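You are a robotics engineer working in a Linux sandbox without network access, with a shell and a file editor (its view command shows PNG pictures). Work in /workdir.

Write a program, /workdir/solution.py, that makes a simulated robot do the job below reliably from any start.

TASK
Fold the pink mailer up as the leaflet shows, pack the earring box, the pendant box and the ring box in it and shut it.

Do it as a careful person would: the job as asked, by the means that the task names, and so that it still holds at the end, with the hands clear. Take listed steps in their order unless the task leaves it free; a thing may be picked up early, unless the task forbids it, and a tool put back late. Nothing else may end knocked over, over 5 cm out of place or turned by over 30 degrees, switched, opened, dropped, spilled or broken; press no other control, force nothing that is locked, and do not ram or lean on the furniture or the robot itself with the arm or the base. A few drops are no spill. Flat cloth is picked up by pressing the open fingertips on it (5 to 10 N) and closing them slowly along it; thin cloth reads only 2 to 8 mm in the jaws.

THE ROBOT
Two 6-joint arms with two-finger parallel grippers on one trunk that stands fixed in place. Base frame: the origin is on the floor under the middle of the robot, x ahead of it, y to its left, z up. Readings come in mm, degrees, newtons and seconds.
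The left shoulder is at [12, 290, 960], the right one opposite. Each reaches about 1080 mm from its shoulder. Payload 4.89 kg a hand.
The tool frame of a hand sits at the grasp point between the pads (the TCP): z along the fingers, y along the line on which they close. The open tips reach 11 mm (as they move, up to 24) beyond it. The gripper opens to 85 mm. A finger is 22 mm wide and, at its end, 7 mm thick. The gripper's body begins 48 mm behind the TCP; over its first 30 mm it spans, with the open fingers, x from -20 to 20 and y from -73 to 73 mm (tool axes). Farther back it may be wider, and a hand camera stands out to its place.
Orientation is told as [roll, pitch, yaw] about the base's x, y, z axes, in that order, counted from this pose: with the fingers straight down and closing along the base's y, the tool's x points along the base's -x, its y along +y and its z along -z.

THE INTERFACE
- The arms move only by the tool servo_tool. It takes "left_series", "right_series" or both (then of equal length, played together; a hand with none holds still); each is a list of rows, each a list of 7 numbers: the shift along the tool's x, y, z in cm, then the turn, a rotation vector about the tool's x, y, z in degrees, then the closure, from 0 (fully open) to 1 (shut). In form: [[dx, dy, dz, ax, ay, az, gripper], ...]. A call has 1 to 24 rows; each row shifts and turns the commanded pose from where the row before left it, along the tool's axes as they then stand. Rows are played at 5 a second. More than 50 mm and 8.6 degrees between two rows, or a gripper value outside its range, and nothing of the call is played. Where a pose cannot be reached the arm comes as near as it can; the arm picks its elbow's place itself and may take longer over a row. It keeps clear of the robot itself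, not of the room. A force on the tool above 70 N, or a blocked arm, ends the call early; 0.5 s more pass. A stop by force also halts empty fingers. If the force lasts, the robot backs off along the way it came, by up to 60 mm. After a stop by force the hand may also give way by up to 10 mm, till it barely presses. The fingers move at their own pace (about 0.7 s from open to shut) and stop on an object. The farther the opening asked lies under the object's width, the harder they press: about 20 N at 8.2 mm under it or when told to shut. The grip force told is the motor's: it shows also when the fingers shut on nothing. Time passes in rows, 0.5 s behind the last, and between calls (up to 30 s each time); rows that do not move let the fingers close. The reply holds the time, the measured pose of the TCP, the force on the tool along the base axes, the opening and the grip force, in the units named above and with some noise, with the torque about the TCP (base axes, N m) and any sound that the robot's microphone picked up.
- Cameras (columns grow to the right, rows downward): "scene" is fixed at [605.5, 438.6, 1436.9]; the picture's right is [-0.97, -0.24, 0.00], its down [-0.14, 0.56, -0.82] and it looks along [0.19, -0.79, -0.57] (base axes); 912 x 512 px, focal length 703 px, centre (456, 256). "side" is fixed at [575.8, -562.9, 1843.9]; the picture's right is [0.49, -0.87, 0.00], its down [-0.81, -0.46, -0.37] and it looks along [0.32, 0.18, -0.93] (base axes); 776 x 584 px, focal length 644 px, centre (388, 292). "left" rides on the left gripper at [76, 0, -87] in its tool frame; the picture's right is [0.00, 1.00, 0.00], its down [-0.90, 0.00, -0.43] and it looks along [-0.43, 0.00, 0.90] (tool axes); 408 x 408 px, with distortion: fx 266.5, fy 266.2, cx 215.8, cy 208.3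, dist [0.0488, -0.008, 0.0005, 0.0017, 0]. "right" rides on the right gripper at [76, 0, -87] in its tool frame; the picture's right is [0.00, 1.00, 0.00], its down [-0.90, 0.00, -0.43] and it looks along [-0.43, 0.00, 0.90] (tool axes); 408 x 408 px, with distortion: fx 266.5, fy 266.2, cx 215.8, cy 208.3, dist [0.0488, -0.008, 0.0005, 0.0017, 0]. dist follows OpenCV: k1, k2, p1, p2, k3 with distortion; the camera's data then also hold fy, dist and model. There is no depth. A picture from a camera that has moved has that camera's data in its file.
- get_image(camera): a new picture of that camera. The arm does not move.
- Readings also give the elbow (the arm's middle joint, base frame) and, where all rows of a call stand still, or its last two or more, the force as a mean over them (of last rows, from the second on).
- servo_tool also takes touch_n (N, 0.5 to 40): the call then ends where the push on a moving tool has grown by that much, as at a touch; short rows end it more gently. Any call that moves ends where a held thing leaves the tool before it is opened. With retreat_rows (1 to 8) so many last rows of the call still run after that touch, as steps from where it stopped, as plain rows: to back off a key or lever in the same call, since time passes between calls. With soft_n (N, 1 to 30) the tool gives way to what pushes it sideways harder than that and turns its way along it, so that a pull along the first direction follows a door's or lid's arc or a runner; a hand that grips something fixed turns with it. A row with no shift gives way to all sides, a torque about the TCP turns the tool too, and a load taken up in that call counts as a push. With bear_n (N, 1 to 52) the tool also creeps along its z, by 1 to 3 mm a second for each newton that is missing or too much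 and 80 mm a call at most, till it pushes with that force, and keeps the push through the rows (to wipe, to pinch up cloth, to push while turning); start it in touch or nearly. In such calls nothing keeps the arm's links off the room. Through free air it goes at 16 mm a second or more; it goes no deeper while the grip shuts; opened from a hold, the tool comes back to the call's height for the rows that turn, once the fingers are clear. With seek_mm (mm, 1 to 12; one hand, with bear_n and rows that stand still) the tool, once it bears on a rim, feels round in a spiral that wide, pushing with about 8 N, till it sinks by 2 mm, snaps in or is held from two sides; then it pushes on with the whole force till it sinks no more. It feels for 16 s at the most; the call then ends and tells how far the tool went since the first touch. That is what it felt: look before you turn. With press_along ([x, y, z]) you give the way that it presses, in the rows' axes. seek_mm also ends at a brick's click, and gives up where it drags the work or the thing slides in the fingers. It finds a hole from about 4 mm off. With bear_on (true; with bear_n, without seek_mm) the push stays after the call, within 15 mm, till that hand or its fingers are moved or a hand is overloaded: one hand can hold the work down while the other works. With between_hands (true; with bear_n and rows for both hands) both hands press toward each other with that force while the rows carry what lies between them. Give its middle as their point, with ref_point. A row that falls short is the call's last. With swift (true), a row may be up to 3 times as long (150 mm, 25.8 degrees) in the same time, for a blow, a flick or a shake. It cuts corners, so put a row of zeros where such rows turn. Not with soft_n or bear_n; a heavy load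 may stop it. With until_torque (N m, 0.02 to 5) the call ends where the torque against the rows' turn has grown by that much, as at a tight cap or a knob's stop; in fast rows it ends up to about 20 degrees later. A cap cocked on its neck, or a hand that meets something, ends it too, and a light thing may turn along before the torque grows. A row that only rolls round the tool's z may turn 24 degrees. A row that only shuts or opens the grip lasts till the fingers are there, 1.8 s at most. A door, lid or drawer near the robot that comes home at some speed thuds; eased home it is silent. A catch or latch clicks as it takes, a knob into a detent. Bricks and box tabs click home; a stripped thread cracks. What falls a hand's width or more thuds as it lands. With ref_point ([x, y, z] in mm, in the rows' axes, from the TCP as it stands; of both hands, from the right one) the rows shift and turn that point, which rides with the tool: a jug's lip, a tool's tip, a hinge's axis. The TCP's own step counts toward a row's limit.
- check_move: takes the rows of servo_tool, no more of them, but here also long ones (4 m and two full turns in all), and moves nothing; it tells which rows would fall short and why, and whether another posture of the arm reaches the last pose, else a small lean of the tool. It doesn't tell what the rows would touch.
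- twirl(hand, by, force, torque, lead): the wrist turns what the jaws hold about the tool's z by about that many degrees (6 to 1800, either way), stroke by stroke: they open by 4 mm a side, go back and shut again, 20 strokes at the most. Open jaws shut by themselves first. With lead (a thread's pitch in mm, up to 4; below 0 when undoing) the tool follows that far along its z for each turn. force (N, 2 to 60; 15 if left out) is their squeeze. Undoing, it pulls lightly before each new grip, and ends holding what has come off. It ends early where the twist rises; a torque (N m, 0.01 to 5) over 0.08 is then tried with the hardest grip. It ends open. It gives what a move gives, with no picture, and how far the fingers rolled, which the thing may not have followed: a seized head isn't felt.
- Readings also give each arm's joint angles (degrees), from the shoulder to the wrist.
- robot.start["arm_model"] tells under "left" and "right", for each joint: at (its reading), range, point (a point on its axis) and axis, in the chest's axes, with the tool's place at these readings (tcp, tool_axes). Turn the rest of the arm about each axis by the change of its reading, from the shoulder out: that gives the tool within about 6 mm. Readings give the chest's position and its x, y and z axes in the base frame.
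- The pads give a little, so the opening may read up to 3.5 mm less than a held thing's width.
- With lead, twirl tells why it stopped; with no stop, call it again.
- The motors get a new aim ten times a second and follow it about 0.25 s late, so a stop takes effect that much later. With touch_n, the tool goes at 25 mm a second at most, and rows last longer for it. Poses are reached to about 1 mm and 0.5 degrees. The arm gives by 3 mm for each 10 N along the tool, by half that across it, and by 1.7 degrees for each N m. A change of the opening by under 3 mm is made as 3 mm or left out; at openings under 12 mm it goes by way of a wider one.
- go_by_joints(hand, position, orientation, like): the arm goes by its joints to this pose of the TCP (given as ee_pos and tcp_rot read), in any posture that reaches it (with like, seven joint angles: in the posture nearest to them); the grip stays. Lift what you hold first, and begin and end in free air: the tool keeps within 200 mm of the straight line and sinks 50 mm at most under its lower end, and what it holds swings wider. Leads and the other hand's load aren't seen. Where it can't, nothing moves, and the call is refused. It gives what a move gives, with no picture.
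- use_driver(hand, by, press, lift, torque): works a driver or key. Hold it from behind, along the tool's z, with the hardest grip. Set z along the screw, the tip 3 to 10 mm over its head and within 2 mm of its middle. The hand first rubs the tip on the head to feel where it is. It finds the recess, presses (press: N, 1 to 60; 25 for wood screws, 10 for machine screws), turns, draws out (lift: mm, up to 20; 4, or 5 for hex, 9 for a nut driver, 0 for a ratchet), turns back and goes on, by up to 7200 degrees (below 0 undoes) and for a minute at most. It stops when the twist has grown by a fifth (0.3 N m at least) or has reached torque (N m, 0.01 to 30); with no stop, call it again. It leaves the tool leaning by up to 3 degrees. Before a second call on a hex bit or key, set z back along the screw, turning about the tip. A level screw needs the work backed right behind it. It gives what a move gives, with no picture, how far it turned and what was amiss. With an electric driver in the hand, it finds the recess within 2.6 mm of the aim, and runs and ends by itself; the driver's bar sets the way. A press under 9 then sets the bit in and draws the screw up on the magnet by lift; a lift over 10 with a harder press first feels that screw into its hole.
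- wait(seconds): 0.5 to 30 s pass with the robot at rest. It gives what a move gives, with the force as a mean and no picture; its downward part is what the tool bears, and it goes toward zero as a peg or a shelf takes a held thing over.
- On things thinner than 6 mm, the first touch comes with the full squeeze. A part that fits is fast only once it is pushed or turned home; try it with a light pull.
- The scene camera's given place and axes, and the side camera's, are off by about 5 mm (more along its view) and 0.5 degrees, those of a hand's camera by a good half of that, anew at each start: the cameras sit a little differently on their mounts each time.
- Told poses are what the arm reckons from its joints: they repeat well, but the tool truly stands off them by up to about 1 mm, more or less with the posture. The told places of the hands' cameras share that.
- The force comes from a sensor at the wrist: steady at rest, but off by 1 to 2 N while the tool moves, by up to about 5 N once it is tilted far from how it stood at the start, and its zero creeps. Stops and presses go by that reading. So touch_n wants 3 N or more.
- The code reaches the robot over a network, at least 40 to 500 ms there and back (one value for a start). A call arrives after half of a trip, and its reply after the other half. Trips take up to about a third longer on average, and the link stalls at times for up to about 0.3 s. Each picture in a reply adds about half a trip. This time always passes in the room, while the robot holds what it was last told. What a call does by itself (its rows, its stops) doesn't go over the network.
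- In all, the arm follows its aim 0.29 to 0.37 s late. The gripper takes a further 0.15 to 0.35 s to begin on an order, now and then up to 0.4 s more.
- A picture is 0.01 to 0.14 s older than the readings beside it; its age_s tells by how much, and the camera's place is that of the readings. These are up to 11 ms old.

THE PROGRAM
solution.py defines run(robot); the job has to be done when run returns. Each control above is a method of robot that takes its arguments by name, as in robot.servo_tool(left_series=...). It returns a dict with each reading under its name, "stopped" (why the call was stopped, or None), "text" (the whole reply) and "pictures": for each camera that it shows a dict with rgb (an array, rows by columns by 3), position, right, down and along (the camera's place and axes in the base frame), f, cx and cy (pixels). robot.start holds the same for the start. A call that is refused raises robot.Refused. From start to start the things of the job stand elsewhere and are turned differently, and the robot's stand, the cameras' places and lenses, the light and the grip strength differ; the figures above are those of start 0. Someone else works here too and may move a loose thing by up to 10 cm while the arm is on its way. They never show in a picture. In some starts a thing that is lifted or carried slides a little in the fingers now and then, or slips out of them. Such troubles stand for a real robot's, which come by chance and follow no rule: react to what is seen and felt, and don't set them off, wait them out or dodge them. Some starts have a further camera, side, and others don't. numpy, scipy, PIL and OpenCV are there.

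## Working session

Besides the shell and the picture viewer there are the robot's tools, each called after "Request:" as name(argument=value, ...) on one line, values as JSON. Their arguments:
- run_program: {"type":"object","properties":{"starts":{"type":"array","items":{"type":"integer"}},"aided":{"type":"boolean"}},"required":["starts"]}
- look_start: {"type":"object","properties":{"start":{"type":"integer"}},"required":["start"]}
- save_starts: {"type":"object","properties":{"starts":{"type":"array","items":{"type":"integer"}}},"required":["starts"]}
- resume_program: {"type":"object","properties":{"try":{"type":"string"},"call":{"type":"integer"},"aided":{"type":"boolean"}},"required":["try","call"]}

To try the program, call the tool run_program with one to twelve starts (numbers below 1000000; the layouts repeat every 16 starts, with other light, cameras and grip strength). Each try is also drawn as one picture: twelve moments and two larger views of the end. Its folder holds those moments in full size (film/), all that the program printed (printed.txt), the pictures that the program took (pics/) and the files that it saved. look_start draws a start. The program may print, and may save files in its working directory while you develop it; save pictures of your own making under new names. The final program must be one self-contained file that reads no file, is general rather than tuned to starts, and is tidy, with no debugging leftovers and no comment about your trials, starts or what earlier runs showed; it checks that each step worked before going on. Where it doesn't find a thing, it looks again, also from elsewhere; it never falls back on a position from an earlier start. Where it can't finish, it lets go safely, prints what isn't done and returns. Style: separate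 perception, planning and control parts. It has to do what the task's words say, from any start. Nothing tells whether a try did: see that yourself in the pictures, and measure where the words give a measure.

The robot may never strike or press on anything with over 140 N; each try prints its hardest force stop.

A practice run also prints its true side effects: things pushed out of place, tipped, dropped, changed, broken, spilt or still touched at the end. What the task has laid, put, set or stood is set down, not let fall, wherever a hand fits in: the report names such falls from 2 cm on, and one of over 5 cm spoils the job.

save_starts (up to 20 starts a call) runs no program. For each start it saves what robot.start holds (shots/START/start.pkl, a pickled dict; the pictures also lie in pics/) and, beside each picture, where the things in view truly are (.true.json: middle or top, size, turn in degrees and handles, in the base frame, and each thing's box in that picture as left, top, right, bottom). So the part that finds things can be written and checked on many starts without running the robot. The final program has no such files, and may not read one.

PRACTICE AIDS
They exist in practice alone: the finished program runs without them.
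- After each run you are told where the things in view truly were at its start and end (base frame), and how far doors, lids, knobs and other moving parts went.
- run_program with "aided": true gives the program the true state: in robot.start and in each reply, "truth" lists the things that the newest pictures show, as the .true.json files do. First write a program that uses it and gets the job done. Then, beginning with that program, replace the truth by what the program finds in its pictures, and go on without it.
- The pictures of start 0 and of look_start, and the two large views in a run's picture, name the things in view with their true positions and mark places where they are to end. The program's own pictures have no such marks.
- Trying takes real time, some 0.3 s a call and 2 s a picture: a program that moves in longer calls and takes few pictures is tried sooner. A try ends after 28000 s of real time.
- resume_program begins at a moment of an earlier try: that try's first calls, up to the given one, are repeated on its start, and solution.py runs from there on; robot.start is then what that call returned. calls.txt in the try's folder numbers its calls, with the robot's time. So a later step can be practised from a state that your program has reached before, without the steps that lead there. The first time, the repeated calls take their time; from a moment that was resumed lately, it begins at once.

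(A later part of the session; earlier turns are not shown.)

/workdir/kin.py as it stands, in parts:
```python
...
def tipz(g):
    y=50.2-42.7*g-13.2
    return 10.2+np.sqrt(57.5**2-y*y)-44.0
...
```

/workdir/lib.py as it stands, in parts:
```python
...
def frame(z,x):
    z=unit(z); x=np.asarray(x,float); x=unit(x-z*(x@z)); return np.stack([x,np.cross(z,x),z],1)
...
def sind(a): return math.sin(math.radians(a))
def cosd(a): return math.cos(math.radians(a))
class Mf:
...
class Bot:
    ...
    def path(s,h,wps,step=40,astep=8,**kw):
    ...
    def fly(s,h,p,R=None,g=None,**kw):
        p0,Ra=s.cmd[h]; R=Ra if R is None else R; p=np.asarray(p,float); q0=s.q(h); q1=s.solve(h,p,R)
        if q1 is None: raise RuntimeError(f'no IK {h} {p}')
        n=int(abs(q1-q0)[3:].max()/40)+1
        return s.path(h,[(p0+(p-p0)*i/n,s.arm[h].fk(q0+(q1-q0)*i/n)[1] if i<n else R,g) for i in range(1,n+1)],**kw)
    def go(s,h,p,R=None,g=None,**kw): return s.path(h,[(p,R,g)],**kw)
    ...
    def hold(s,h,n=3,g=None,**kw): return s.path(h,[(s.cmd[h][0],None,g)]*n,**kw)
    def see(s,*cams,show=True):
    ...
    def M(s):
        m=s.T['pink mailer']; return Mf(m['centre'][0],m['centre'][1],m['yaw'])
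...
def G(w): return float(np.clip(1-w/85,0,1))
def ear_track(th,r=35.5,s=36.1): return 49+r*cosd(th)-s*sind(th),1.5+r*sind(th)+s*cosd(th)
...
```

```bash
cd /workdir; cat lib.py
```

```text
import numpy as np, cv2, math, json
from scipy.spatial.transform import Rotation as Rot
from kin import *
from card import *
import pickle
np.set_printoptions(suppress=True,precision=1,linewidth=150)
R0=np.diag([-1.,1,-1]); Z=np.array([0,0,1.])
def rot(axis,deg):
    a=np.asarray(axis,float); return Rot.from_rotvec(a/np.linalg.norm(a)*np.radians(deg)).as_matrix()
def rpy2R(rpy): return Rot.from_euler('xyz',rpy,degrees=True).as_matrix()@R0
def R2rpy(R): return Rot.from_matrix(R@R0).as_euler('xyz',degrees=True)
def unit(v): v=np.asarray(v,float); return v/np.linalg.norm(v)
def frame(z,x):
    z=unit(z); x=np.asarray(x,float); x=unit(x-z*(x@z)); return np.stack([x,np.cross(z,x),z],1)
def ang(A,B): return np.degrees(Rot.from_matrix(A.T@B).magnitude())
def sind(a): return math.sin(math.radians(a))
def cosd(a): return math.cos(math.radians(a))
class Mf:
    def __init__(s,x,y,yaw):
        s.o=np.array([x,y,740.]); s.yaw=yaw; s.R=rot(Z,yaw); s.ex=s.R[:,0]; s.ey=s.R[:,1]
    def __call__(s,x,y,z=0): return s.o+s.R@np.array([x,y,z],float)
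    def v(s,x,y,z=0): return s.R@np.array([x,y,z],float)
    def inv(s,p): return s.R.T@(np.asarray(p)-s.o)
class Bot:
    def __init__(s,robot):
        s.r=robot; s.last=robot.start; s.cmd={}; s.grip={}; s.T={}; s.n=0; s.quiet=False; s.lax=False
        st=robot.start if 'arm_model' in robot.start else pickle.load(open('/workdir/shots/0/start.pkl','rb')); s.arm={h:Arm(st,h) for h in('left','right')}; s.mingap=3
        for h in('left','right'):
            s.cmd[h]=s.pose(h); s.grip[h]=float(np.clip(1-s.last[h+'_opening']/85,0,1))
            if s.grip[h]>.97: s.grip[h]=1.
    def pose(s,h): return np.array(s.last[h+'_ee_pos'],float),rpy2R(s.last[h+'_tcp_rot'])
    def F(s,h): return np.array(s.last[h+'_contact_force'])
    def rows(s,h,wps,step,astep):
        p0,Ra=s.cmd[h]; g0=s.grip[h]; out=[]; poses=[]
        for w in wps:
            p=np.asarray(w[0],float); R=Ra if len(w)<2 or w[1] is None else w[1]; g=g0 if len(w)<3 or w[2] is None else w[2]
            rv=Rot.from_matrix(Ra.T@R).as_rotvec()
            n=max(1,math.ceil(np.linalg.norm(p-p0)/step-1e-6),math.ceil(np.degrees(np.linalg.norm(rv))/astep-1e-6))
            for i in range(n):
                Ri=Ra@Rot.from_rotvec(rv*i/n).as_matrix()
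                out.append([float(x) for x in [*(Ri.T@(p-p0)/n/10),*np.degrees(rv/n),g]])
                poses.append((p0+(p-p0)*(i+1)/n,Ra@Rot.from_rotvec(rv*(i+1)/n).as_matrix(),g))
            p0,Ra,g0=p,R,g
        return out,poses
    def path(s,h,wps,step=40,astep=8,**kw):
        rows,poses=s.rows(h,wps,step,astep); s.check(h,poses)
        for i in range(0,len(rows),24):
            s.last=s.r.servo_tool(**{h+'_series':rows[i:i+24]},**kw); s.n+=1
            p,R,g=poses[min(i+24,len(rows))-1]; q,Q=s.pose(h)
            s.grip[h]=g; s.cmd[h]=(p,R)
            note=s.last['text'].split('t: ')[0].strip()+' '+str(s.last['stopped'] or '')
            extra=[l for l in s.last['text'].split('\n') if not l.startswith(('t: ','left','right','chest'))]
            short=not s.lax and np.linalg.norm(q-p)>4 and np.linalg.norm(s.F(h))<4 and not s.last['stopped']
            if s.last['stopped'] or short or 'bear_n' in kw or 'soft_n' in kw:
                F=Q.T@s.F(h); s.cmd[h]=(q-Q@(F*[.15,.15,.3]) if np.linalg.norm(F)>2 else q,R if ang(Q,R)<1.5 else Q)
            if not s.quiet or short or (extra and not (len(extra)==1 and 'as much as was asked' in extra[0])): print(s.n,h[0],p,'e',q-p,round(ang(Q,R),1),'F',s.F(h),'o',s.last[h+'_opening'],'SHORT' if short else '',' '.join(extra).replace('the force on the tool changed by as much as was asked','TOUCH').split('; the commanded')[0][:250])
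            if short or 'limit at' in str(s.last['stopped']) or 'block' in str(s.last['stopped']): raise RuntimeError('stop')
            if s.last['stopped']: break
        return s.last
    def q(s,h): return np.array(s.last[h+'_joint angles'])[[0,1,3,4,5,6]]
    def check(s,h,poses):
        o='left' if h=='right' else 'right'; O=np.vstack([hand_world(*s.pose(o),s.grip[o]),arm_spheres(s.arm[o],s.q(o))]); q=s.q(h)
        for i,(p,R,g) in enumerate(poses):
            q,e=s.arm[h].ik(p,R,q); A=arm_spheres(s.arm[h],q); d=gap(np.vstack([hand_world(p,R,g),A]),O)
            if e>2: raise RuntimeError(f'IK {h} row {i} {p} {q} {e}')
            if d<s.mingap: raise RuntimeError(f'gap {h} row {i} {p} {d}')
    def press(s,h,pt,R,tip,n,g=None):
        s.go(h,at(pt+30*Z,R,tip),R,g); s.go(h,at(pt+6*Z,R,tip)); s.go(h,at(pt-8*Z,R,tip),touch_n=4)
        s.hold(h,4,bear_n=n,bear_on=True,press_along=[float(x) for x in R.T@-Z])
    def drag(s,M,N,h='right',n=20):
        R=frame(-Z,-M.ey); s.go(h,M(0,0,60),R,0); s.go(h,M(0,0,20)); s.go(h,M(0,0,0),touch_n=4)
        z=s.cmd[h][0][2]-.3*n; s.go(h,M(0,0,z-740)); s.go(h,N(0,0,z-740),frame(-Z,-N.ey),step=4,astep=1.5); s.rel(h,[0,0,60])
    def slide(s,M,N,X=135,Y=0,h='right',n=15,step=5,g=.12,flip=1):
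        R=frame(-Z,flip*M.ex); s.go(h,M(X,Y,60),R,g); s.go(h,M(X,Y,24)); s.go(h,M(X,Y,0),touch_n=4)
        z=s.cmd[h][0][2]-.3*n-740; s.go(h,M(X,Y,z)); k=int(abs(N.yaw-M.yaw)/10)+1
        Ms=[Mf(*(M.o+(N.o-M.o)*i/k)[:2],M.yaw+(N.yaw-M.yaw)*i/k) for i in range(1,k+1)]
        s.path(h,[(K(X,Y,z),frame(-Z,flip*K.ex)) for K in Ms],step=step,astep=4); print('drag F',s.F(h)); s.rel(h,[0,0,80])
    def carry(s,C,ear,N,h='right',flip=1):
        k=1 if ear[0]=='r' else -1; y=-68 if ear[1]=='f' else 68; M=C.M
        loc=M.inv(C.pt(ear,k*103,y)); loc[2]=36
        def j6(f):
            q=[s.solve(h,K(*loc),frame(-Z,f*K.ey)) for K in(M,N)]
            return 999 if q[0] is None or q[1] is None or abs(q[0][5]-q[1][5])>abs(N.yaw-M.yaw)+60 else max(abs(q[0][5]),abs(q[1][5]))
        flip=min((1,-1),key=j6); R=frame(-Z,flip*M.ey)
        s.fly(h,M(*loc)+70*Z,R,.5); s.go(h,M(*loc)); s.hold(h,1,1); print('pinch',s.last[h+'_opening']); n=int(abs(N.yaw-M.yaw)/10)+1
        Ms=[Mf(*(M.o+(N.o-M.o)*i/n)[:2],M.yaw+(N.yaw-M.yaw)*i/n) for i in range(1,n+1)]
        s.path(h,[(K(*loc),frame(-Z,flip*K.ey)) for K in Ms],step=15,astep=5); s.hold(h,1,.6); s.rel(h,[0,0,100])
    def solve(s,h,p,R):
        A=s.arm[h]; best=None
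        for j in(0,-120,120):
            q=A.at.copy(); q[5]=j; q,e=A.ik(np.asarray(p,float),R,q)
            if e<1: return q
    def fly(s,h,p,R=None,g=None,**kw):
        p0,Ra=s.cmd[h]; R=Ra if R is None else R; p=np.asarray(p,float); q0=s.q(h); q1=s.solve(h,p,R)
        if q1 is None: raise RuntimeError(f'no IK {h} {p}')
        n=int(abs(q1-q0)[3:].max()/40)+1
        return s.path(h,[(p0+(p-p0)*i/n,s.arm[h].fk(q0+(q1-q0)*i/n)[1] if i<n else R,g) for i in range(1,n+1)],**kw)
    def go(s,h,p,R=None,g=None,**kw): return s.path(h,[(p,R,g)],**kw)
    def rel(s,h,d,g=None,**kw): return s.go(h,s.cmd[h][0]+np.asarray(d,float),None,g,**kw)
    def hold(s,h,n=3,g=None,**kw): return s.path(h,[(s.cmd[h][0],None,g)]*n,**kw)
    def see(s,*cams,show=True):
        out={}
        for c in cams or ('side',):
            r=s.r.get_image(camera=c); s.n+=1
            t=r.get('truth',[])
            for x in (t['things'] if isinstance(t,dict) else t): s.T[x['name']]=out[x['name']]=x
        if show:
            m=out.get('pink mailer',{})
            print(s.n,'SEE',m.get('centre'),m.get('yaw'),m.get('tilt'),' '.join(f"{''.join(w[0] for w in k.split()[2:]) if 'lid' != k.split()[-1] else 'lid'}={x['now']:.0f}" for k,x in sorted(out.items()) if 'now' in x and abs(x['now'])>1.5))
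        return r
    def C(s):
        A={}
        for k,x in s.T.items():
            if 'now' in x and k.startswith('pink mailer'): A['lid' if k=='pink mailer lid' else ''.join(w[0] for w in k.split()[2:])]=x['now']
        return Card(s.M(),**A)
    def pin(s,h,pt,R,n,g=1,up=40):
        s.fly(h,contact(pt+up*Z,-Z,R),R,g); s.go(h,contact(pt+5*Z,-Z,R)); s.go(h,contact(pt-8*Z,-Z,R),touch_n=4)
        s.hold(h,4,bear_n=n,bear_on=True,press_along=[float(x) for x in R.T@-Z])
    def unpin(s,h,up=60):
        s.cmd[h]=s.pose(h); s.lax=True; s.rel(h,[0,0,up]); s.lax=False; s.cmd[h]=s.pose(h)
    def M(s):
        m=s.T['pink mailer']; return Mf(m['centre'][0],m['centre'][1],m['yaw'])
    def look(s,h,target,dist,along,down):
        Rc=np.array([[0,1,0],[-.9026,0,-.4305],[-.4305,0,.9026]]).T
        a=unit(along); d=np.asarray(down,float); d=unit(d-a*(d@a)); W=np.stack([np.cross(d,a),d,a],1)
        R=W@Rc.T; p=np.asarray(target)-a*dist-R@np.array([76,0,-87])
        s.go(h,p,R); return s.see(h)

def tilted(azim,tilt,roll=0):
    "fingers point down, leaning `tilt` toward azimuth `azim`; camera on top (roll 0)"
    a=np.array([cosd(azim),sind(azim),0]); return frame(a*sind(tilt)-Z*cosd(tilt),a*cosd(tilt)+Z*sind(tilt))@rot(Z,roll)
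def at(p,R,off): return np.asarray(p)-R@np.asarray(off,float)
def contact(pt,n,R,tz=23.3):
    "TCP such that the shut tip's foremost corner along n touches the plane at pt"
    C=np.array([[x,y,tz] for x in(-11,11) for y in(-7.5,7.5)])@R.T; d=C@n; w=np.exp((d-d.max())/2); c=w@C/w.sum()
    return pt-c-n*(d.max()-c@n)

def push(card,n,y,r,a,R,off=-1.45):
    "TCP with the shut tip on panel n's outer face, r from its hinge, y along it, panel at angle a"
    par,h,o,_=PANELS[n]; c=card.but(**{n:a}); o=np.array(o,float); side=np.array([abs(o[1]),abs(o[0])])
    pt=np.array(h)+o*r+side*y; Rn=c.T(n)[0]
    return contact(c.pt(n,*pt,HZ+off),Rn[:,2],R)
def fold(b,h,C,n,y,r,amax,R,a0=-35,back=25):
    out=C.T(n)[0]@np.array([*PANELS[n][2],0.]); p0=push(C,n,y,r,0,R,-24)
    b.go(h,p0+out*45+90*Z,R,1); b.path(h,[(p0+out*45,),(p0,)])
    b.path(h,[(push(C,n,y,r,a,R),) for a in np.linspace(0,amax,int(amax/12)+2)],step=12); b.hold(h,2); F=b.F(h); b.see(h)
    b.path(h,[(push(C,n,y,r,a,R,-1.45-(amax-a)*.1),) for a in np.linspace(amax,amax*.5,5)[1:]]+[(push(C,n,y,r,amax*.5,R,-back)-R[:,2]*25,)],step=15); print(n,'F',F-b.F(h)); b.see(h)

def wrap(a): return (a+180)%360-180
def raise_wall(b,h,C,ear,lean0,lean1,amax=91):
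    "pinch an upright ear and swing its wall up"
    M=C.M; k=1 if ear[0]=='r' else -1; s=-1 if ear[1]=='f' else 1; w=ear[1]+'w'; a0=C.A.get(w,0)
    def pose(a,flip):
        l=lean0+(lean1-lean0)*a/amax; z=-Z*cosd(l)+M.ey*s*sind(l)
        return C.but(**{w:a,ear:90}).pt(ear,k*(80.5+35),s*(49+32))+z*-7,frame(z,flip*M.ey)
    def j6(f):
        q=[b.solve(h,*pose(a,f)) for a in(0,amax)]
        return 999 if q[0] is None or q[1] is None else max(abs(q[0][5]),abs(q[1][5]))
    f=min((1,-1),key=j6); p,R=pose(a0,f)
    b.fly(h,p+50*Z,R,.75); b.go(h,p); b.hold(h,1,1); print('pinch',b.last[h+'_opening'])
    b.path(h,[pose(a,f) for a in np.linspace(a0,amax,14)[1:]]); F=b.F(h); b.see('side')
    b.hold(h,1,.75); print('F',F-b.F(h)); p,R=b.cmd[h]; b.go(h,p-R[:,2]*40+30*Z); b.see('side')
def G(w): return float(np.clip(1-w/85,0,1))
def ear_track(th,r=35.5,s=36.1): return 49+r*cosd(th)-s*sind(th),1.5+r*sind(th)+s*cosd(th)
def F_pose(M,k,th,pre=0):
    y,z=ear_track(th); g=G(max(2*(y-7.5),13)); return M(k*80.5,0,z-pre+tipz(g)),frame(-Z,k*M.ex),g
def roll_pose(M,k,u,z,psi,w,lean,Y=5):
    "u,z: inner tip corner of the outer finger, from the root hinge"
    ui=-k*M.ex; c=cosd(psi)*ui+sind(psi)*Z; zt=sind(psi)*ui-cosd(psi)*Z; zz=zt*cosd(lean)+M.ey*sind(lean)
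    R=frame(zz,-M.ey); g=G(w)
    return M(k*83,Y,1.5)+ui*u+Z*z+c*w/2-zz*tipz(g),R,g
ROLL=[(-104,16,45,40),(-75,38,45,40),(-45,48,45,40),(-20,45,45,40),(-2,40,45,40),(-2,39,22,40),(-2,38,0,40),(-2,27,0,36),(-2,22,0,24),(-2,20,0,14)]
```

```bash
cd /workdir; cat card.py; cat kin.py; cat geo.py; cat solution.py
```

```text
import numpy as np, cv2
from kin import rmat, tipz
HZ=1.5
def _panels():
    P={'floor':(None,None,None,[(-83,-49),(83,-49),(83,49),(-83,49)])}
    for n,s in(('f',-1),('b',1)):
        P[n+'w']=('floor',(0,49*s),(0,s),[(-80.5,49*s),(80.5,49*s),(80.5,97*s),(-80.5,97*s)])
    P['lid']=('bw',(0,97),(0,1),[(-72.3,97),(72.3,97),(72.3,191.5),(-72.3,191.5)])
    P['tf']=('lid',(0,191.5),(0,1),[(-67,191.5),(67,191.5),(67,215),(58,230),(46,234),(-46,234),(-58,230),(-67,215)])
    for m,k in(('l',-1),('r',1)):
        mir=lambda pts,s=1:[(x*k,y*s) for x,y in pts]
        for n,s in(('f',-1),('b',1)): P[m+n+'e']=(n+'w',(80.5*k,0),(k,0),mir([(80.5,52.5),(125,52.5),(125,79),(100,95),(80.5,95)],s))
        P[m+'ow']=('floor',(83*k,0),(k,0),mir([(83,-50.3),(131.5,-50.3),(131.5,50.3),(83,50.3)]))
        P[m+'wt']=(m+'ow',(131.5*k,0),(k,0),mir([(131.5,-46.5),(138.3,-46.5),(138.3,46.5),(131.5,46.5)]))
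        P[m+'iw']=(m+'wt',(138.3*k,0),(k,0),mir([(138.3,-46),(184,-43.5),(184,43.5),(138.3,46)]))
        P[m+'lw']=('lid',(72.3*k,0),(k,0),mir([(72.3,99),(85,103),(100,116),(111,138),(111,170),(98,181),(72.3,183)]))
    return P
PANELS=_panels()
def _samples(poly,step=4):
    poly=np.array(poly,np.float32); out=[]
    for a,b in zip(poly,np.roll(poly,-1,0)):
        n=int(np.linalg.norm(b-a)/2)+1; out+=[a+(b-a)*i/n for i in range(n)]
    lo,hi=poly.min(0),poly.max(0)
    out+=[(x,y) for x in np.arange(lo[0],hi[0],step) for y in np.arange(lo[1],hi[1],step) if cv2.pointPolygonTest(poly,(float(x),float(y)),False)>0]
    return np.c_[np.array(out),np.full(len(out),HZ)]
SAMPLES={k:_samples(v[3]) for k,v in PANELS.items()}
class Card:
    def __init__(s,M,**A): s.M=M; s.A=A
    def T(s,n):
        par,h,o,_=PANELS[n]
        if par is None: return s.M.R,s.M.o
        R,t=s.T(par); Q=rmat((o[1],-o[0],0),np.radians(s.A.get(n,0))); h=np.array([*h,HZ])
        return R@Q,R@(h-Q@h)+t
    def pt(s,n,x,y,z=HZ): R,t=s.T(n); return R@np.array([x,y,z],float)+t
    def pts(s,n): R,t=s.T(n); return SAMPLES[n]@R.T+t
    def poly(s,n): return np.array([s.pt(n,*p) for p in PANELS[n][3]])
    def but(s,**A): return Card(s.M,**{**s.A,**A})
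    def gaps(s,p,R,g,skip=()):
        return {n:round(float(hand_dist((s.pts(n)-p)@R,g).min())-1.45,1) for n in PANELS if n not in skip}
def _seg(P,a,b):
    a=np.array(a,float); d=np.array(b,float)-a; t=np.clip((P-a)@d/(d@d),0,1); return np.linalg.norm(P-a-t[:,None]*d,axis=1)
def _both(*d):
    d=np.stack(d); return np.where(d.max(0)>0,np.linalg.norm(np.maximum(d,0),axis=0),d.max(0))
def hand_dist(P,g):
    x=abs(P[:,0]); y=abs(P[:,1]); z=P[:,2]; w=42.7*(1-g); t=tipz(g); Q=np.c_[y,z]; u=t-z
    ky=62+0*g; kz=-87+24*g
    D=[_both(x-11,abs(y-w-3.75)-3.75,abs(u-19)-19),
       _both(x-13.5,w+6-y,(y-w-14-(u-7)*17/44)*.93,7-u,u-57),
       _both(x-19.5,_seg(Q,(w+7.5,t-44.5),(13.2,-78))-6),
       _both(x-13.5,_seg(Q,(w+25.5,t-51),(ky-5*g,kz))-6),
       _both(x-13.5,_seg(Q,(30.6,-84),(ky-5*g,kz))-7),
       _both(x-20,y-40,z+66),
       _both(np.hypot(x,y)-42,z+80,-300-z),
       np.linalg.norm(P-[82,0,-100],axis=1)-24,_seg(P,(-45,0,-100),(-45,0,-122))-20]
    return np.min(D,0)
def draw(path,scenes,res=1.,size=(420,300)):
    "scenes: list of (card,[(p,R,g)..]); top, front and side views in the card's frame"
    rows=[]
    for card,hands in scenes:
        M=card.M; ims=[]
        for a,b in((0,1),(0,2),(1,2)):
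            im=np.full((size[1],size[0],3),255,np.uint8); oy=size[1]*(.6 if b==1 else .85)
            f=lambda W:np.c_[size[0]/2+((W-M.o)@M.R)[:,a]/res,oy-((W-M.o)@M.R)[:,b]/res].round().astype(np.int32)
            for (p,R,g),col in zip(hands,((200,160,120),(120,200,160))):
                G=np.mgrid[-70:110:2.,-80:80:2.,-150:26:2.].reshape(3,-1).T; G=G[hand_dist(G,g)<0]
                for u,v in f(G@R.T+p):
                    if 0<=u<size[0]-1 and 0<=v<size[1]-1: im[v:v+2,u:u+2]=col
            for n in PANELS: cv2.polylines(im,[f(card.poly(n))],True,(80,0,220),1)
            ims.append(im)
        rows.append(np.hstack(ims))
    cv2.imwrite(path,np.vstack(rows))
import numpy as np
from scipy.spatial.transform import Rotation as Rot
def rmat(a,t):
    x,y,z=a; K=np.array([[0,-z,y],[z,0,-x],[-y,x,0]]); return np.eye(3)+np.sin(t)*K+(1-np.cos(t))*K@K
class Arm:
    def __init__(s,start,h):
        m=start['arm_model'][h]; s.idx=[0,1,3,4,5,6]
        C=np.array(start['chest axes']).T; c=np.array(start['chest position'])
        s.at=np.array(m['at'])[s.idx]; s.rng=np.array(m['range'])[s.idx]
        s.pt=np.array(m['point'])[s.idx]@C.T+c; ax=np.array(m['axis'])[s.idx]@C.T; s.ax=ax/np.linalg.norm(ax,axis=1)[:,None]
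        s.tcp=C@np.array(m['tcp'])+c; s.R=C@np.array(m['tool_axes']).T
    def fk(s,q):
        R=np.eye(3); t=np.zeros(3); P=[];A=[]
        for i in range(6):
            P.append(R@s.pt[i]+t); A.append(R@s.ax[i]); Q=rmat(s.ax[i],np.radians(q[i]-s.at[i]))
            t=R@(s.pt[i]-Q@s.pt[i])+t; R=R@Q
        return R@s.tcp+t,R@s.R,np.array(P),np.array(A)
    def ik(s,p,R,q=None,it=60):
        q=np.array(s.at if q is None else q,float)
        for _ in range(it):
            x,Q,P,A=s.fk(q); e=np.r_[p-x,300*Rot.from_matrix(R@Q.T).as_rotvec()]
            if np.linalg.norm(e)<0.1: break
            J=np.vstack([np.cross(A,x-P).T,300*A.T])
            d=np.degrees(np.linalg.solve(J.T@J+200*np.eye(6),J.T@e)); d*=min(1,20/abs(d).max())
            q=np.clip(q+d,s.rng[:,0],s.rng[:,1])
        return q,np.linalg.norm(e)
def tipz(g):
    y=50.2-42.7*g-13.2
    return 10.2+np.sqrt(57.5**2-y*y)-44.0
def hand_spheres(g):
    "x,y,z,r in the tool frame"
    w=42.7*(1-g); t=tipz(g); S=[]
    ky=63-6*g; kz=-90+24*g
    for s in(-1,1):
        for x in(-7,0,7):
            for z in(4,12,20,28,34): S.append((x,s*(w+4),t-z,4.5))
        S+=[(0,s*(w+5),t-24,11),(0,s*(w+10),t-38,14),(0,s*(w+18),t-51,15)]
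        a=np.array([0,s*(w+18),t-51]); b=np.array([0,s*(ky-8),kz])
        S+=[(*(a+(b-a)*k),16) for k in(.5,1)]
        S+=[(x,s*(w+13)/2,(t-45-78)/2,11) for x in(-9,9)]
    S+=[(0,0,-85,30),(0,0,-110,40),(0,0,-135,42),(0,0,-165,42),(0,0,-200,44),(0,0,-242,48),(0,0,-270,46)]
    S+=[(82,0,-100,24),(58,0,-115,13),(-45,0,-100,20),(-45,0,-122,20)]
    return np.array(S,float)
def hand_world(p,R,g):
    S=hand_spheres(g); return np.c_[S[:,:3]@R.T+p,S[:,3]]
def gap(A,B): return (np.linalg.norm(A[:,None,:3]-B[None,:,:3],axis=2)-A[:,None,3]-B[None,:,3]).min()
def arm_spheres(arm,q):
    x,Q,P,A=arm.fk(q); S=[]
    W=x-242*Q[:,2]
    for a,b,r in((P[2],P[3],48),(P[3],P[4],48),(P[4],W,48),(P[3]+(P[3]-P[4])*.3,P[3],48),(P[4]+(P[4]-W)*.3,P[4],46)):
        n=int(np.linalg.norm(a-b)/30)+1; S+=[(*(a+(b-a)*k/n),r) for k in range(n+1)]
    return np.array(S)
import numpy as np, pickle, json, glob, cv2
def ray(c,u,v):
    x=(u-c['cx'])/c['f']; y=(v-c['cy'])/c.get('fy',c['f'])
    if 'dist' in c:
        K=np.array([[c['f'],0,c['cx']],[0,c['fy'],c['cy']],[0,0,1]])
        x,y=cv2.undistortPoints(np.array([[[u,v]]],float),K,np.array(c['dist'],float))[0,0]
    return np.array(c['right'])*x+np.array(c['down'])*y+np.array(c['along'])
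def onz(c,u,v,z=740):
    r=ray(c,u,v); p=np.array(c['position']); return p+r*(z-p[2])/r[2]
def tri(obs):
    A=np.zeros((3,3));b=np.zeros(3)
    for c,u,v in obs:
        r=ray(c,u,v); r/=np.linalg.norm(r); M=np.eye(3)-np.outer(r,r); A+=M; b+=M@np.array(c['position'])
    return np.linalg.solve(A,b)
def proj(c,P):
    P=np.asarray(P,float)-np.array(c['position']); z=P@np.array(c['along'])
    x=P@np.array(c['right'])/z; y=P@np.array(c['down'])/z
    if 'dist' in c:
        k1,k2,p1,p2,k3=c['dist']; r2=x*x+y*y; s=1+k1*r2+k2*r2**2+k3*r2**3
        x,y=x*s+2*p1*x*y+p2*(r2+2*x*x), y*s+p1*(r2+2*y*y)+2*p2*x*y
    return np.stack([c['cx']+c['f']*x,c['cy']+c.get('fy',c['f'])*y],-1)
def ortho(c,o,ex,ey,w,h,res=1.0):
    "picture of plane: o + ex*col*res + ey*row*res"
    U,V=np.meshgrid(np.arange(int(w/res))*res,np.arange(int(h/res))*res)
    P=np.array(o)+U[...,None]*np.array(ex)+V[...,None]*np.array(ey)
    uv=proj(c,P).astype(np.float32)
    return cv2.remap(c['rgb'],uv[...,0],uv[...,1],cv2.INTER_CUBIC)
def start(s): return pickle.load(open(f'/workdir/shots/{s}/start.pkl','rb'))
def loadpic(p):
    c=json.load(open(p[:-4]+'.json')); c['rgb']=cv2.imread(p)[...,::-1].copy(); return c
def save(p,rgb): cv2.imwrite(p,np.ascontiguousarray(rgb[...,::-1]))
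import sys,os; sys.path.insert(0,'/workdir')
from lib import *
def run(robot):
    b=Bot(robot); b.quiet=True; b.see('side','right'); M=b.M()
    E=dict(rfe=90,rbe=90,lfe=90,lbe=90); C=Card(M,**E)
    b.fly('right',M(90,40,130),R0)
    raise_wall(b,'right',C,'rbe',-33,48,amax=100); print('back',b.n); M=b.M(); C=Card(M,**E)
    b.go('right',[620,-480,950]); b.unpin('left',110); b.go('left',[620,-200,950])
    b.pin('left',M(-5,20,3),tilted(-90,35,0),30,up=90)
    raise_wall(b,'right',C,'rfe',-48,38,amax=100); print('front',b.n)
    b.unpin('left',110); b.fly('left',[620,-50,950],tilted(-70,20,180)); b.see('side'); M=b.M(); print('free',b.n)
    b.quiet=False
    p,R,g=F_pose(M,1,46); b.fly('right',p+30*Z,R,g); b.go('right',p+6*Z); b.go('right',p-8*Z,touch_n=3)
    for th in(53,62,70,78,86,92):
        b.path('right',[F_pose(M,1,th,3.5)]*2); b.see('side')
    b.hold('right',6,bear_n=25,bear_on=True); b.see('side','right')
```

```bash
cd /workdir; ls runs; ls runs/023_start0 runs/023_start0/pics | head -50; cat runs/023_start0/printed.txt | cut -c1-250; ls pics; ls shots/0 shots/0/pics
```

```text
002_start0
003_start0
004_start0
005_start0
006_start0
007_start0
008_start0
009_start0
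010_start0
011_start0
012_start0
013_start0
014_start0
015_start0
016_start0
017_start0
018_start0
019_start0
020_start0
021_start0
022_start0
023_start0
runs/023_start0:
calls.txt
film
film.png
pics
printed.txt
solution.py

runs/023_start0/pics:
235_side.json
235_side.png
236_right.json
236_right.png
243_side.json
243_side.png
2 SEE [699.0, -331.0, 741.0] -90.0 0 lbe=91 lfe=91 low=44 rbe=89 rfe=89 row=41
pinch 2.8
8 SEE [697.0, -332.0, 741.0] -92.0 0 bw=90 lbe=91 low=44 rbe=89 rfe=89 row=41
9 r [ 702.8 -411.5  771.6] e [ 0.  -2.3  6.4] 1.3 F [ 1.7  0.6 -0.2] o 20.7 SHORT 
Traceback (most recent call last):
  File "solution.py", line 7, in run
    raise_wall(b,'right',C,'rbe',-33,48,amax=100); print('back',b.n); M=b.M(); C=Card(M,**E)
    ~~~~~~~~~~^^^^^^^^^^^^^^^^^^^^^^^^^^^^^^^^^^^
  File "/workdir/lib.py", line 162, in raise_wall
    b.hold(h,1,.75); print('F',F-b.F(h)); p,R=b.cmd[h]; b.go(h,p-R[:,2]*40+30*Z); b.see('side')
    ~~~~~~^^^^^^^^^
  File "/workdir/lib.py", line 100, in hold
    def hold(s,h,n=3,g=None,**kw): return s.path(h,[(s.cmd[h][0],None,g)]*n,**kw)
                                          ~~~~~~^^^^^^^^^^^^^^^^^^^^^^^^^^^^^^^^^
  File "/workdir/lib.py", line 57, in path
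    if short or 'limit at' in str(s.last['stopped']) or 'block' in str(s.last['stopped']): raise RuntimeError('stop')
                                                                                           ^^^^^^^^^^^^^^^^^^^^^^^^^^
RuntimeError: stop
a.png
blank_raw.png
scenes0.png
scenes1.png
tab.png
shots/0:
pics
start.pkl

shots/0/pics:
000_left.json
000_left.png
000_left.true.json
000_right.json
000_right.png
000_right.true.json
000_scene.json
000_scene.png
000_scene.true.json
000_side.json
000_side.png
000_side.true.json
```

View /workdir/start0/pics/000_side.png

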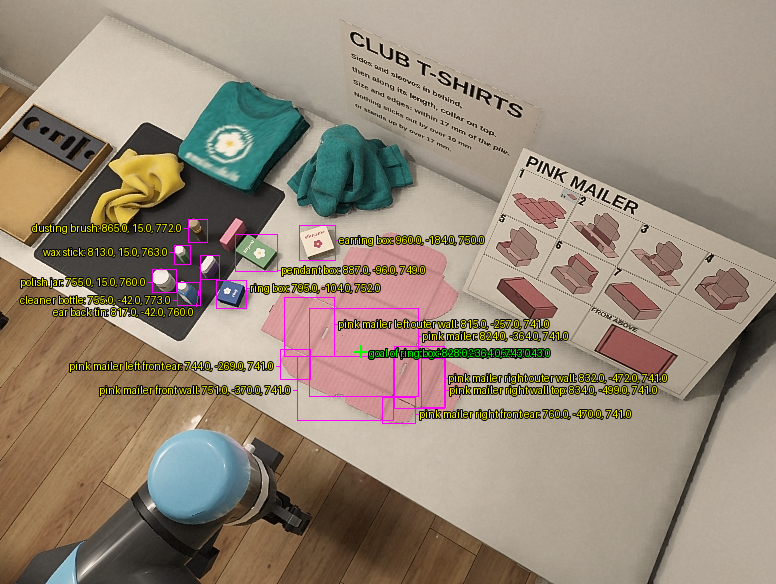

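View /workdir/runs/023_start0/pics/243_side.png

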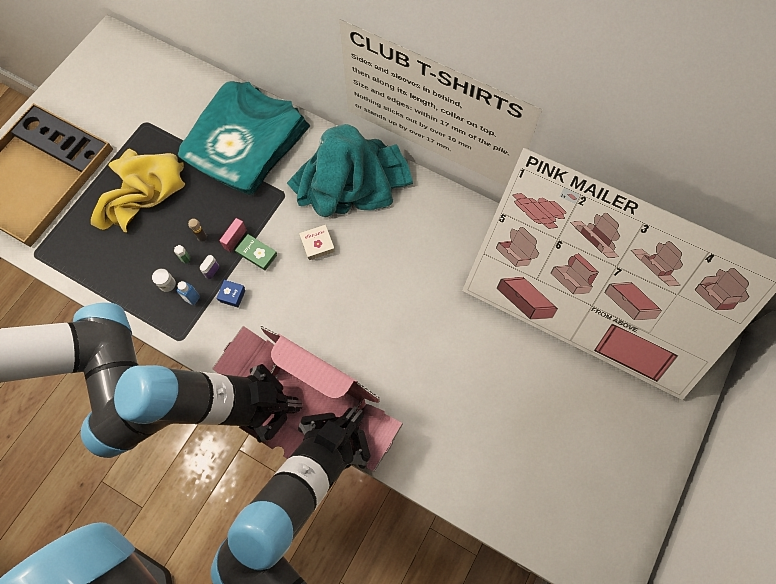

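```bash
cd /workdir; tail -30 runs/023_start0/calls.txt | cut -c1-200; cat shots/0/pics/000_side.true.json | python3 -c "
import json,sys
d=json.load(sys.stdin)
t=d['things'] if isinstance(d,dict) else d
for x in t:
    if 'mailer' in x['name'] or 'box' in x['name']: print(json.dumps(x)[:330])
print([k for k in d] if isinstance(d,dict) else '')
"
```

```text
170 275.9 s servo_tool
171 277.3 s servo_tool
172 278.7 s servo_tool
173 278.8 s get_image
174 284.5 s servo_tool
175 285.4 s servo_tool
176 286.6 s servo_tool
177 288.4 s servo_tool
178 293.3 s servo_tool
179 294.7 s servo_tool
180 296.1 s servo_tool
181 296.1 s get_image
182 296.3 s get_image
183 296.4 s get_image
184 296.6 s get_image
185 298.0 s servo_tool
186 300.0 s servo_tool
187 302.0 s servo_tool
188 303.3 s servo_tool
189 304.6 s servo_tool
190 306.2 s servo_tool
191 306.3 s get_image
192 306.4 s get_image
193 309.0 s servo_tool
194 311.0 s servo_tool
195 312.2 s servo_tool
196 313.7 s servo_tool
197 317.1 s servo_tool
198 317.2 s get_image
199 319.7 s servo_tool
{"name": "pink mailer", "centre": [824.0, -364.0, 741.0], "size": [166.0, 98.0, 3.0], "yaw": -86.0, "tilt": 0, "foot_top_z": [740.0, 743.0], "box": [309, 308, 418, 396]}
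{"name": "earring box", "centre": [960.0, -184.0, 750.0], "size": [52.0, 52.0, 20.0], "yaw": 140.0, "tilt": 0, "foot_top_z": [740.0, 760.0], "box": [299, 225, 335, 260]}
{"name": "pink mailer inside", "top": [828.0, -364.0, 743.0], "size": [122.0, 71.0], "yaw": -86.0}
{"name": "pendant box", "centre": [887.0, -96.0, 749.0], "size": [40.0, 66.0, 18.0], "yaw": 177.0, "tilt": 0, "foot_top_z": [740.0, 758.0], "box": [235, 234, 277, 271]}
{"name": "ring box", "centre": [795.0, -104.0, 752.0], "size": [38.0, 38.0, 24.0], "yaw": 12.0, "tilt": 0, "foot_top_z": [740.0, 764.0], "box": [216, 280, 246, 308]}
{"name": "pink mailer front wall", "centre": [751.0, -370.0, 741.0], "moves": "turns", "axis": [-0.08, 1.0, 0.0], "pivot": [775.0, -368.0, 741.0], "now": 0.0, "shut_open": [90.0, 0.0], "box": [297, 356, 393, 420]}
{"name": "pink mailer right front ear", "centre": [760.0, -470.0, 741.0], "handles": [[765.0, -486.0, 741.0]], "moves": "turns", "axis": [-1.0, -0.08, 0.0], "pivot": [756.0, -450.0, 741.0], "now": -0.0, "shut_open": [90.0, 0.0], "box": [382, 397, 415, 423]}
{"name": "pink mailer left front ear", "centre": [744.0, -269.0, 741.0], "handles": [[747.0, -253.0, 741.0]], "moves": "turns", "axis": [1.0, 0.08, 0.0], "pivot": [744.0, -290.0, 741.0], "now": -0.0, "shut_open": [90.0, 0.0], "box": [280, 349, 310, 379]}
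{"name": "pink mailer right outer wall", "centre": [832.0, -472.0, 741.0], "moves": "turns", "axis": [-1.0, -0.08, 0.0], "pivot": [830.0, -447.0, 741.0], "now": -0.0, "shut_open": [90.0, 0.0], "box": [394, 346, 444, 408]}
{"name": "pink mailer left outer wall", "centre": [815.0, -257.0, 741.0], "moves": "turns", "axis": [1.0, 0.08, 0.0], "pivot": [817.0, -281.0, 741.0], "now": -0.0, "shut_open": [90.0, 0.0], "box": [284, 297, 334, 356]}
{"name": "pink mailer right wall top", "centre": [834.0, -499.0, 741.0], "moves": "turns", "axis": [-1.0, -0.08, 0.0], "pivot": [834.0, -495.0, 741.0], "now": -0.0, "shut_open": [90.0, 0.0], "box": [421, 358, 445, 407]}
['time_s', 'things']
```

```bash
cd /workdir; cat runs/022_start0/printed.txt | cut -c1-220; ls runs/022_start0/pics | grep png; cat runs/022_start0/solution.py
```

```text
2 SEE [699.0, -330.0, 742.0] -90.0 0 lbe=91 lfe=91 low=44 rbe=89 rfe=89 row=41
held 8
pinch 3.1
F [ 6.4 -5.  10.4]
16 SEE [698.0, -332.0, 741.0] -91.0 0 bw=84 lbe=91 lfe=91 low=44 rbe=89 rfe=89 row=41
21 SEE [699.0, -332.0, 741.0] -91.0 0 bw=40 lbe=91 lfe=91 low=44 rbe=90 row=41
back 21
pinch 3.1
F [-2.9 -3.5 12.4]
35 SEE [701.0, -332.0, 741.0] -91.0 0 bw=40 fw=86 lbe=91 lfe=91 low=44 rbe=90 rfe=90 row=41
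40 SEE [701.0, -332.0, 741.0] -91.0 0 bw=40 fw=45 lfe=91 low=44 rbe=90 rfe=89 row=41
front 40
44 SEE [700.0, -332.0, 741.0] -91.0 0 bw=40 fw=45 lbe=91 lfe=91 rbe=90 rfe=89 row=41
free 44
45 r [ 698.6 -412.5  835.9] e [ 0.1 -0.2 -1. ] 0.2 F [ 0.9 -0.1  0.1] o 75.6  
46 r [ 698.6 -412.5  811.9] e [-0.5 -0.2 -0.9] 0.3 F [1.  0.1 0.3] o 75.6  
47 r [ 698.6 -412.5  797.9] e [-0.4 -0.5  9.8] 0.2 F [ 0.5 -0.4  0.7] o 75.9  stopped in row 1 (right hand): TOUCH
48 SEE [701.0, -332.0, 741.0] -91.0 0 bw=38 fw=45 lbe=91 lfe=91 rbe=89 rfe=89 row=41
49 r [ 698.6 -412.5  806.4] e [-0.2  0.5  1.6] 0.3 F [ 0.6 -0.7  4.2] o 66.1  
50 r [ 698.6 -412.5  806.4] e [-0.2  0.5  1.6] 0.4 F [ 0.7 -0.7  4.4] o 66.1  
51 SEE [701.0, -332.0, 741.0] -91.0 0 bw=38 fw=53 lbe=91 lfe=91 rbe=89 rfe=90 row=41
52 r [ 698.6 -412.5  807.6] e [-0.2  0.5  1.4] 0.5 F [ 1.4 -0.6  3.6] o 53.5  
53 r [ 698.6 -412.5  807.6] e [-0.1  0.5  1.5] 0.5 F [ 1.4 -0.7  3.8] o 53.5  
54 SEE [701.0, -332.0, 741.0] -91.0 0 bw=38 fw=59 lbe=91 lfe=91 rbe=89 rfe=90 row=41
55 r [ 698.6 -412.5  807.1] e [0.  0.5 1.7] 0.5 F [ 1.3 -0.4  4.8] o 40.0  
56 r [ 698.6 -412.5  807.1] e [0.  0.5 1.7] 0.5 F [1.6 0.1 5.1] o 40.0  
57 SEE [700.0, -332.0, 741.0] -91.0 0 bw=38 fw=66 lbe=91 lfe=91 rbe=89 rfe=90 row=41
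58 r [ 698.6 -412.5  804.9] e [0.1 0.4 1.8] 0.3 F [ 1.2 -0.5  4.8] o 26.9  
59 r [ 698.6 -412.5  804.9] e [0.1 0.4 1.8] 0.3 F [ 0.9 -0.4  4.8] o 26.9  
60 SEE [700.0, -332.0, 741.0] -91.0 0 bw=38 fw=74 lbe=91 lfe=91 rbe=89 rfe=90 row=41
61 r [ 698.6 -412.5  801.1] e [0.4 0.5 1.7] 0.3 F [1.5 0.  4.9] o 16.0  
62 r [ 698.6 -412.5  801.1] e [0.4 0.5 1.7] 0.3 F [ 1.6 -0.2  5. ] o 16.0  
63 SEE [700.0, -332.0, 741.0] -91.0 0 bw=38 fw=81 lbe=91 lfe=91 rbe=89 rfe=90 row=41
64 r [ 698.6 -412.5  797.4] e [0.9 0.3 2.3] 0.2 F [ 2.3 -0.3  5.3] o 12.9  
65 r [ 698.6 -412.5  797.4] e [0.9 0.3 2.3] 0.2 F [ 2.2 -0.3  5. ] o 12.9  
66 SEE [700.0, -332.0, 741.0] -91.0 0 bw=38 fw=85 lbe=91 lfe=91 rbe=89 rfe=90 row=41
67 r [ 698.6 -412.5  797.4] e [ 1.2  0.4 -8. ] 0.2 F [ 1.2  0.4 13. ] o 14.8  
69 SEE [698.0, -332.0, 741.0] -91.0 0 bw=38 fw=93 lbe=91 lfe=91 rbe=89 rfe=90 row=41
224_right.png
225_side.png
226_right.png
241_side.png
242_right.png
246_side.png
247_right.png
261_side.png
262_right.png
267_side.png
268_right.png
272_side.png
276_right.png
279_side.png
283_side.png
286_side.png
289_side.png
292_side.png
295_side.png
297_side.png
298_right.png
import sys,os; sys.path.insert(0,'/workdir')
from lib import *
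def run(robot):
    b=Bot(robot); b.quiet=True; b.see('side','right'); M=b.M()
    E=dict(rfe=90,rbe=90,lfe=90,lbe=90); C=Card(M,**E)
    b.go('right',[650,-480,950]); b.go('left',[650,-150,950])
    b.pin('left',M(-20,-20,3),tilted(-50,35,180),30,up=90); print('held',b.n)
    b.fly('right',M(90,40,130),R0)
    raise_wall(b,'right',C,'rbe',-33,45,amax=93); print('back',b.n); M=b.M(); C=Card(M,**E)
    b.go('right',[620,-480,950]); b.unpin('left',110); b.go('left',[620,-200,950])
    b.pin('left',M(-5,20,3),tilted(-90,35,0),30,up=90)
    raise_wall(b,'right',C,'rfe',-48,38,amax=93); print('front',b.n)
    b.unpin('left',110); b.fly('left',[620,-50,950],tilted(-70,20,180)); b.see('side'); M=b.M(); print('free',b.n)
    b.quiet=False
    p,R,g=F_pose(M,1,49); b.fly('right',p+30*Z,R,g); b.go('right',p+6*Z); b.go('right',p-8*Z,touch_n=3); b.see('right')
    for th in(55,62,70,78,86,92):
        b.go('right',*F_pose(M,1,th,2)); b.hold('right',2); b.see('side')
    b.hold('right',4,bear_n=25,bear_on=True); b.see('side','right')
```

```bash
cd /workdir; cat t.py; cat >> lib.py <<'EOF'
def ear_profile(th,y0,y1):
    P=np.array([(3.5,44.5),(30,44.5),(46,19.5),(46,0)]); P=np.vstack([np.linspace(a,b,60) for a,b in zip(P,P[1:])])
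    y=49+P[:,0]*cosd(th)-P[:,1]*sind(th); z=1.5+P[:,0]*sind(th)+P[:,1]*cosd(th); return z[(y>=y0)&(y<=y1)].max()
def F2(M,k,tb,tf,pre=0,flip=1):
    yb=ear_track(tb,34.3,37.8)[0]; yf=ear_track(tf,34.3,37.8)[0]; w=np.clip(yb+yf-7.5,14,85); c=(yb-yf)/2; g=G(w)
    z=min(ear_profile(tb,c+w/2,c+w/2+7.5),ear_profile(tf,w/2-c,w/2-c+7.5))
    return M(k*80.5,c,z-pre+tipz(g)),frame(-Z,flip*k*M.ex),g
EOF
cat > solution.py <<'EOF'
import sys,os; sys.path.insert(0,'/workdir')
from lib import *
def run(robot):
    b=Bot(robot); b.see('side'); M=Mf(700.5,-332,-91)
    p,R,g=F2(M,1,38,45); b.fly('right',p+30*Z,R,g); b.go('right',p+6*Z); b.go('right',p-8*Z,touch_n=3)
    for tb,tf in((45,48),(53,53),(62,62),(70,70),(78,78),(86,86),(92,92)):
        b.path('right',[F2(M,1,tb,tf,3)]*2); b.see('side')
    b.hold('right',6,bear_n=25,bear_on=True); b.see('side','right'); M=b.M()
EOF
```

```text
from search1 import *
M=Mf(699,-331,-90); E=dict(rfe=90,rbe=90,lfe=90,lbe=90,tf=91,row=42,low=47); C=Card(M,**E)
def sol(A,p,R):
    for j in(0,-120,120):
        q=A.at.copy(); q[5]=j; q,e=A.ik(p,R,q)
        if e<1: return q
def S(A,p,R,g):
    q=sol(A,p,R); return None if q is None else np.vstack([hand_world(p,R,g),arm_spheres(A,q)])
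def wallpose(s,a,l0,l1):
    l=l0+(l1-l0)*a/92; z=-Z*cosd(l)+M.ey*s*sind(l)
    return C.but(**{'fb'[s>0]+'w':a}).pt('r'+'fb'[s>0]+'e',115.5,s*81)-5*z,frame(z,-M.ey)
for s,l0,l1,other in((1,-33,45,0),(-1,-48,38,49)):
    O=[S(AR,*wallpose(s,a,l0,l1),1) for a in(0,30,60,92)]; O=np.vstack(O); w='fb'[s>0]+'w'; o='bf'[s>0]+'w'
    print(w,[{k:v for k,v in C.but(**{w:a,o:other}).gaps(*wallpose(s,a,l0,l1),.96).items() if v<4} for a in(0,30,60,92)])
    res=[]
    for X in(-35,-20,-5):
      for Y in(-35,-20,0,20,35):
        for az in(-90,-75,-60,-45):
          for tl in(25,35):
            for roll in(0,180):
                R=tilted(az,tl,roll); p=contact(M(X,Y,3),-Z,R); q=sol(AL,p+30*Z,R)
                if q is None or q[2]<25 or abs(q[5])>165: continue
                cg=min(min(C.but(**{w:a,o:other}).gaps(p,R,1,skip=('floor',)).values()) for a in(0,60,93))
                res.append((round(min(cg*2,gap(S(AL,p,R,1),O))),cg,X,Y,az,tl,roll))
    for r in sorted(res)[::-1][:4]: print(r)
Cu=C.but(fw=90,bw=90)
for th in(49,70,90): print(th,F_pose(M,1,th)[2],{k:v for k,v in C.but(fw=th,bw=th).gaps(*F_pose(M,1,th)).items() if v<4},sol(AR,*F_pose(M,1,th)[:2]))
O=S(AR,*F_pose(M,1,90))
for lean in(15,22,30):
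  for w in ROLL[::3]:
    P=roll_pose(M,-1,*w,lean); q=sol(AL,*P[:2]); print(lean,w,q,None if q is None else round(gap(S(AL,*P),O)),{k:v for k,v in Cu.gaps(*P).items() if v<4})
```

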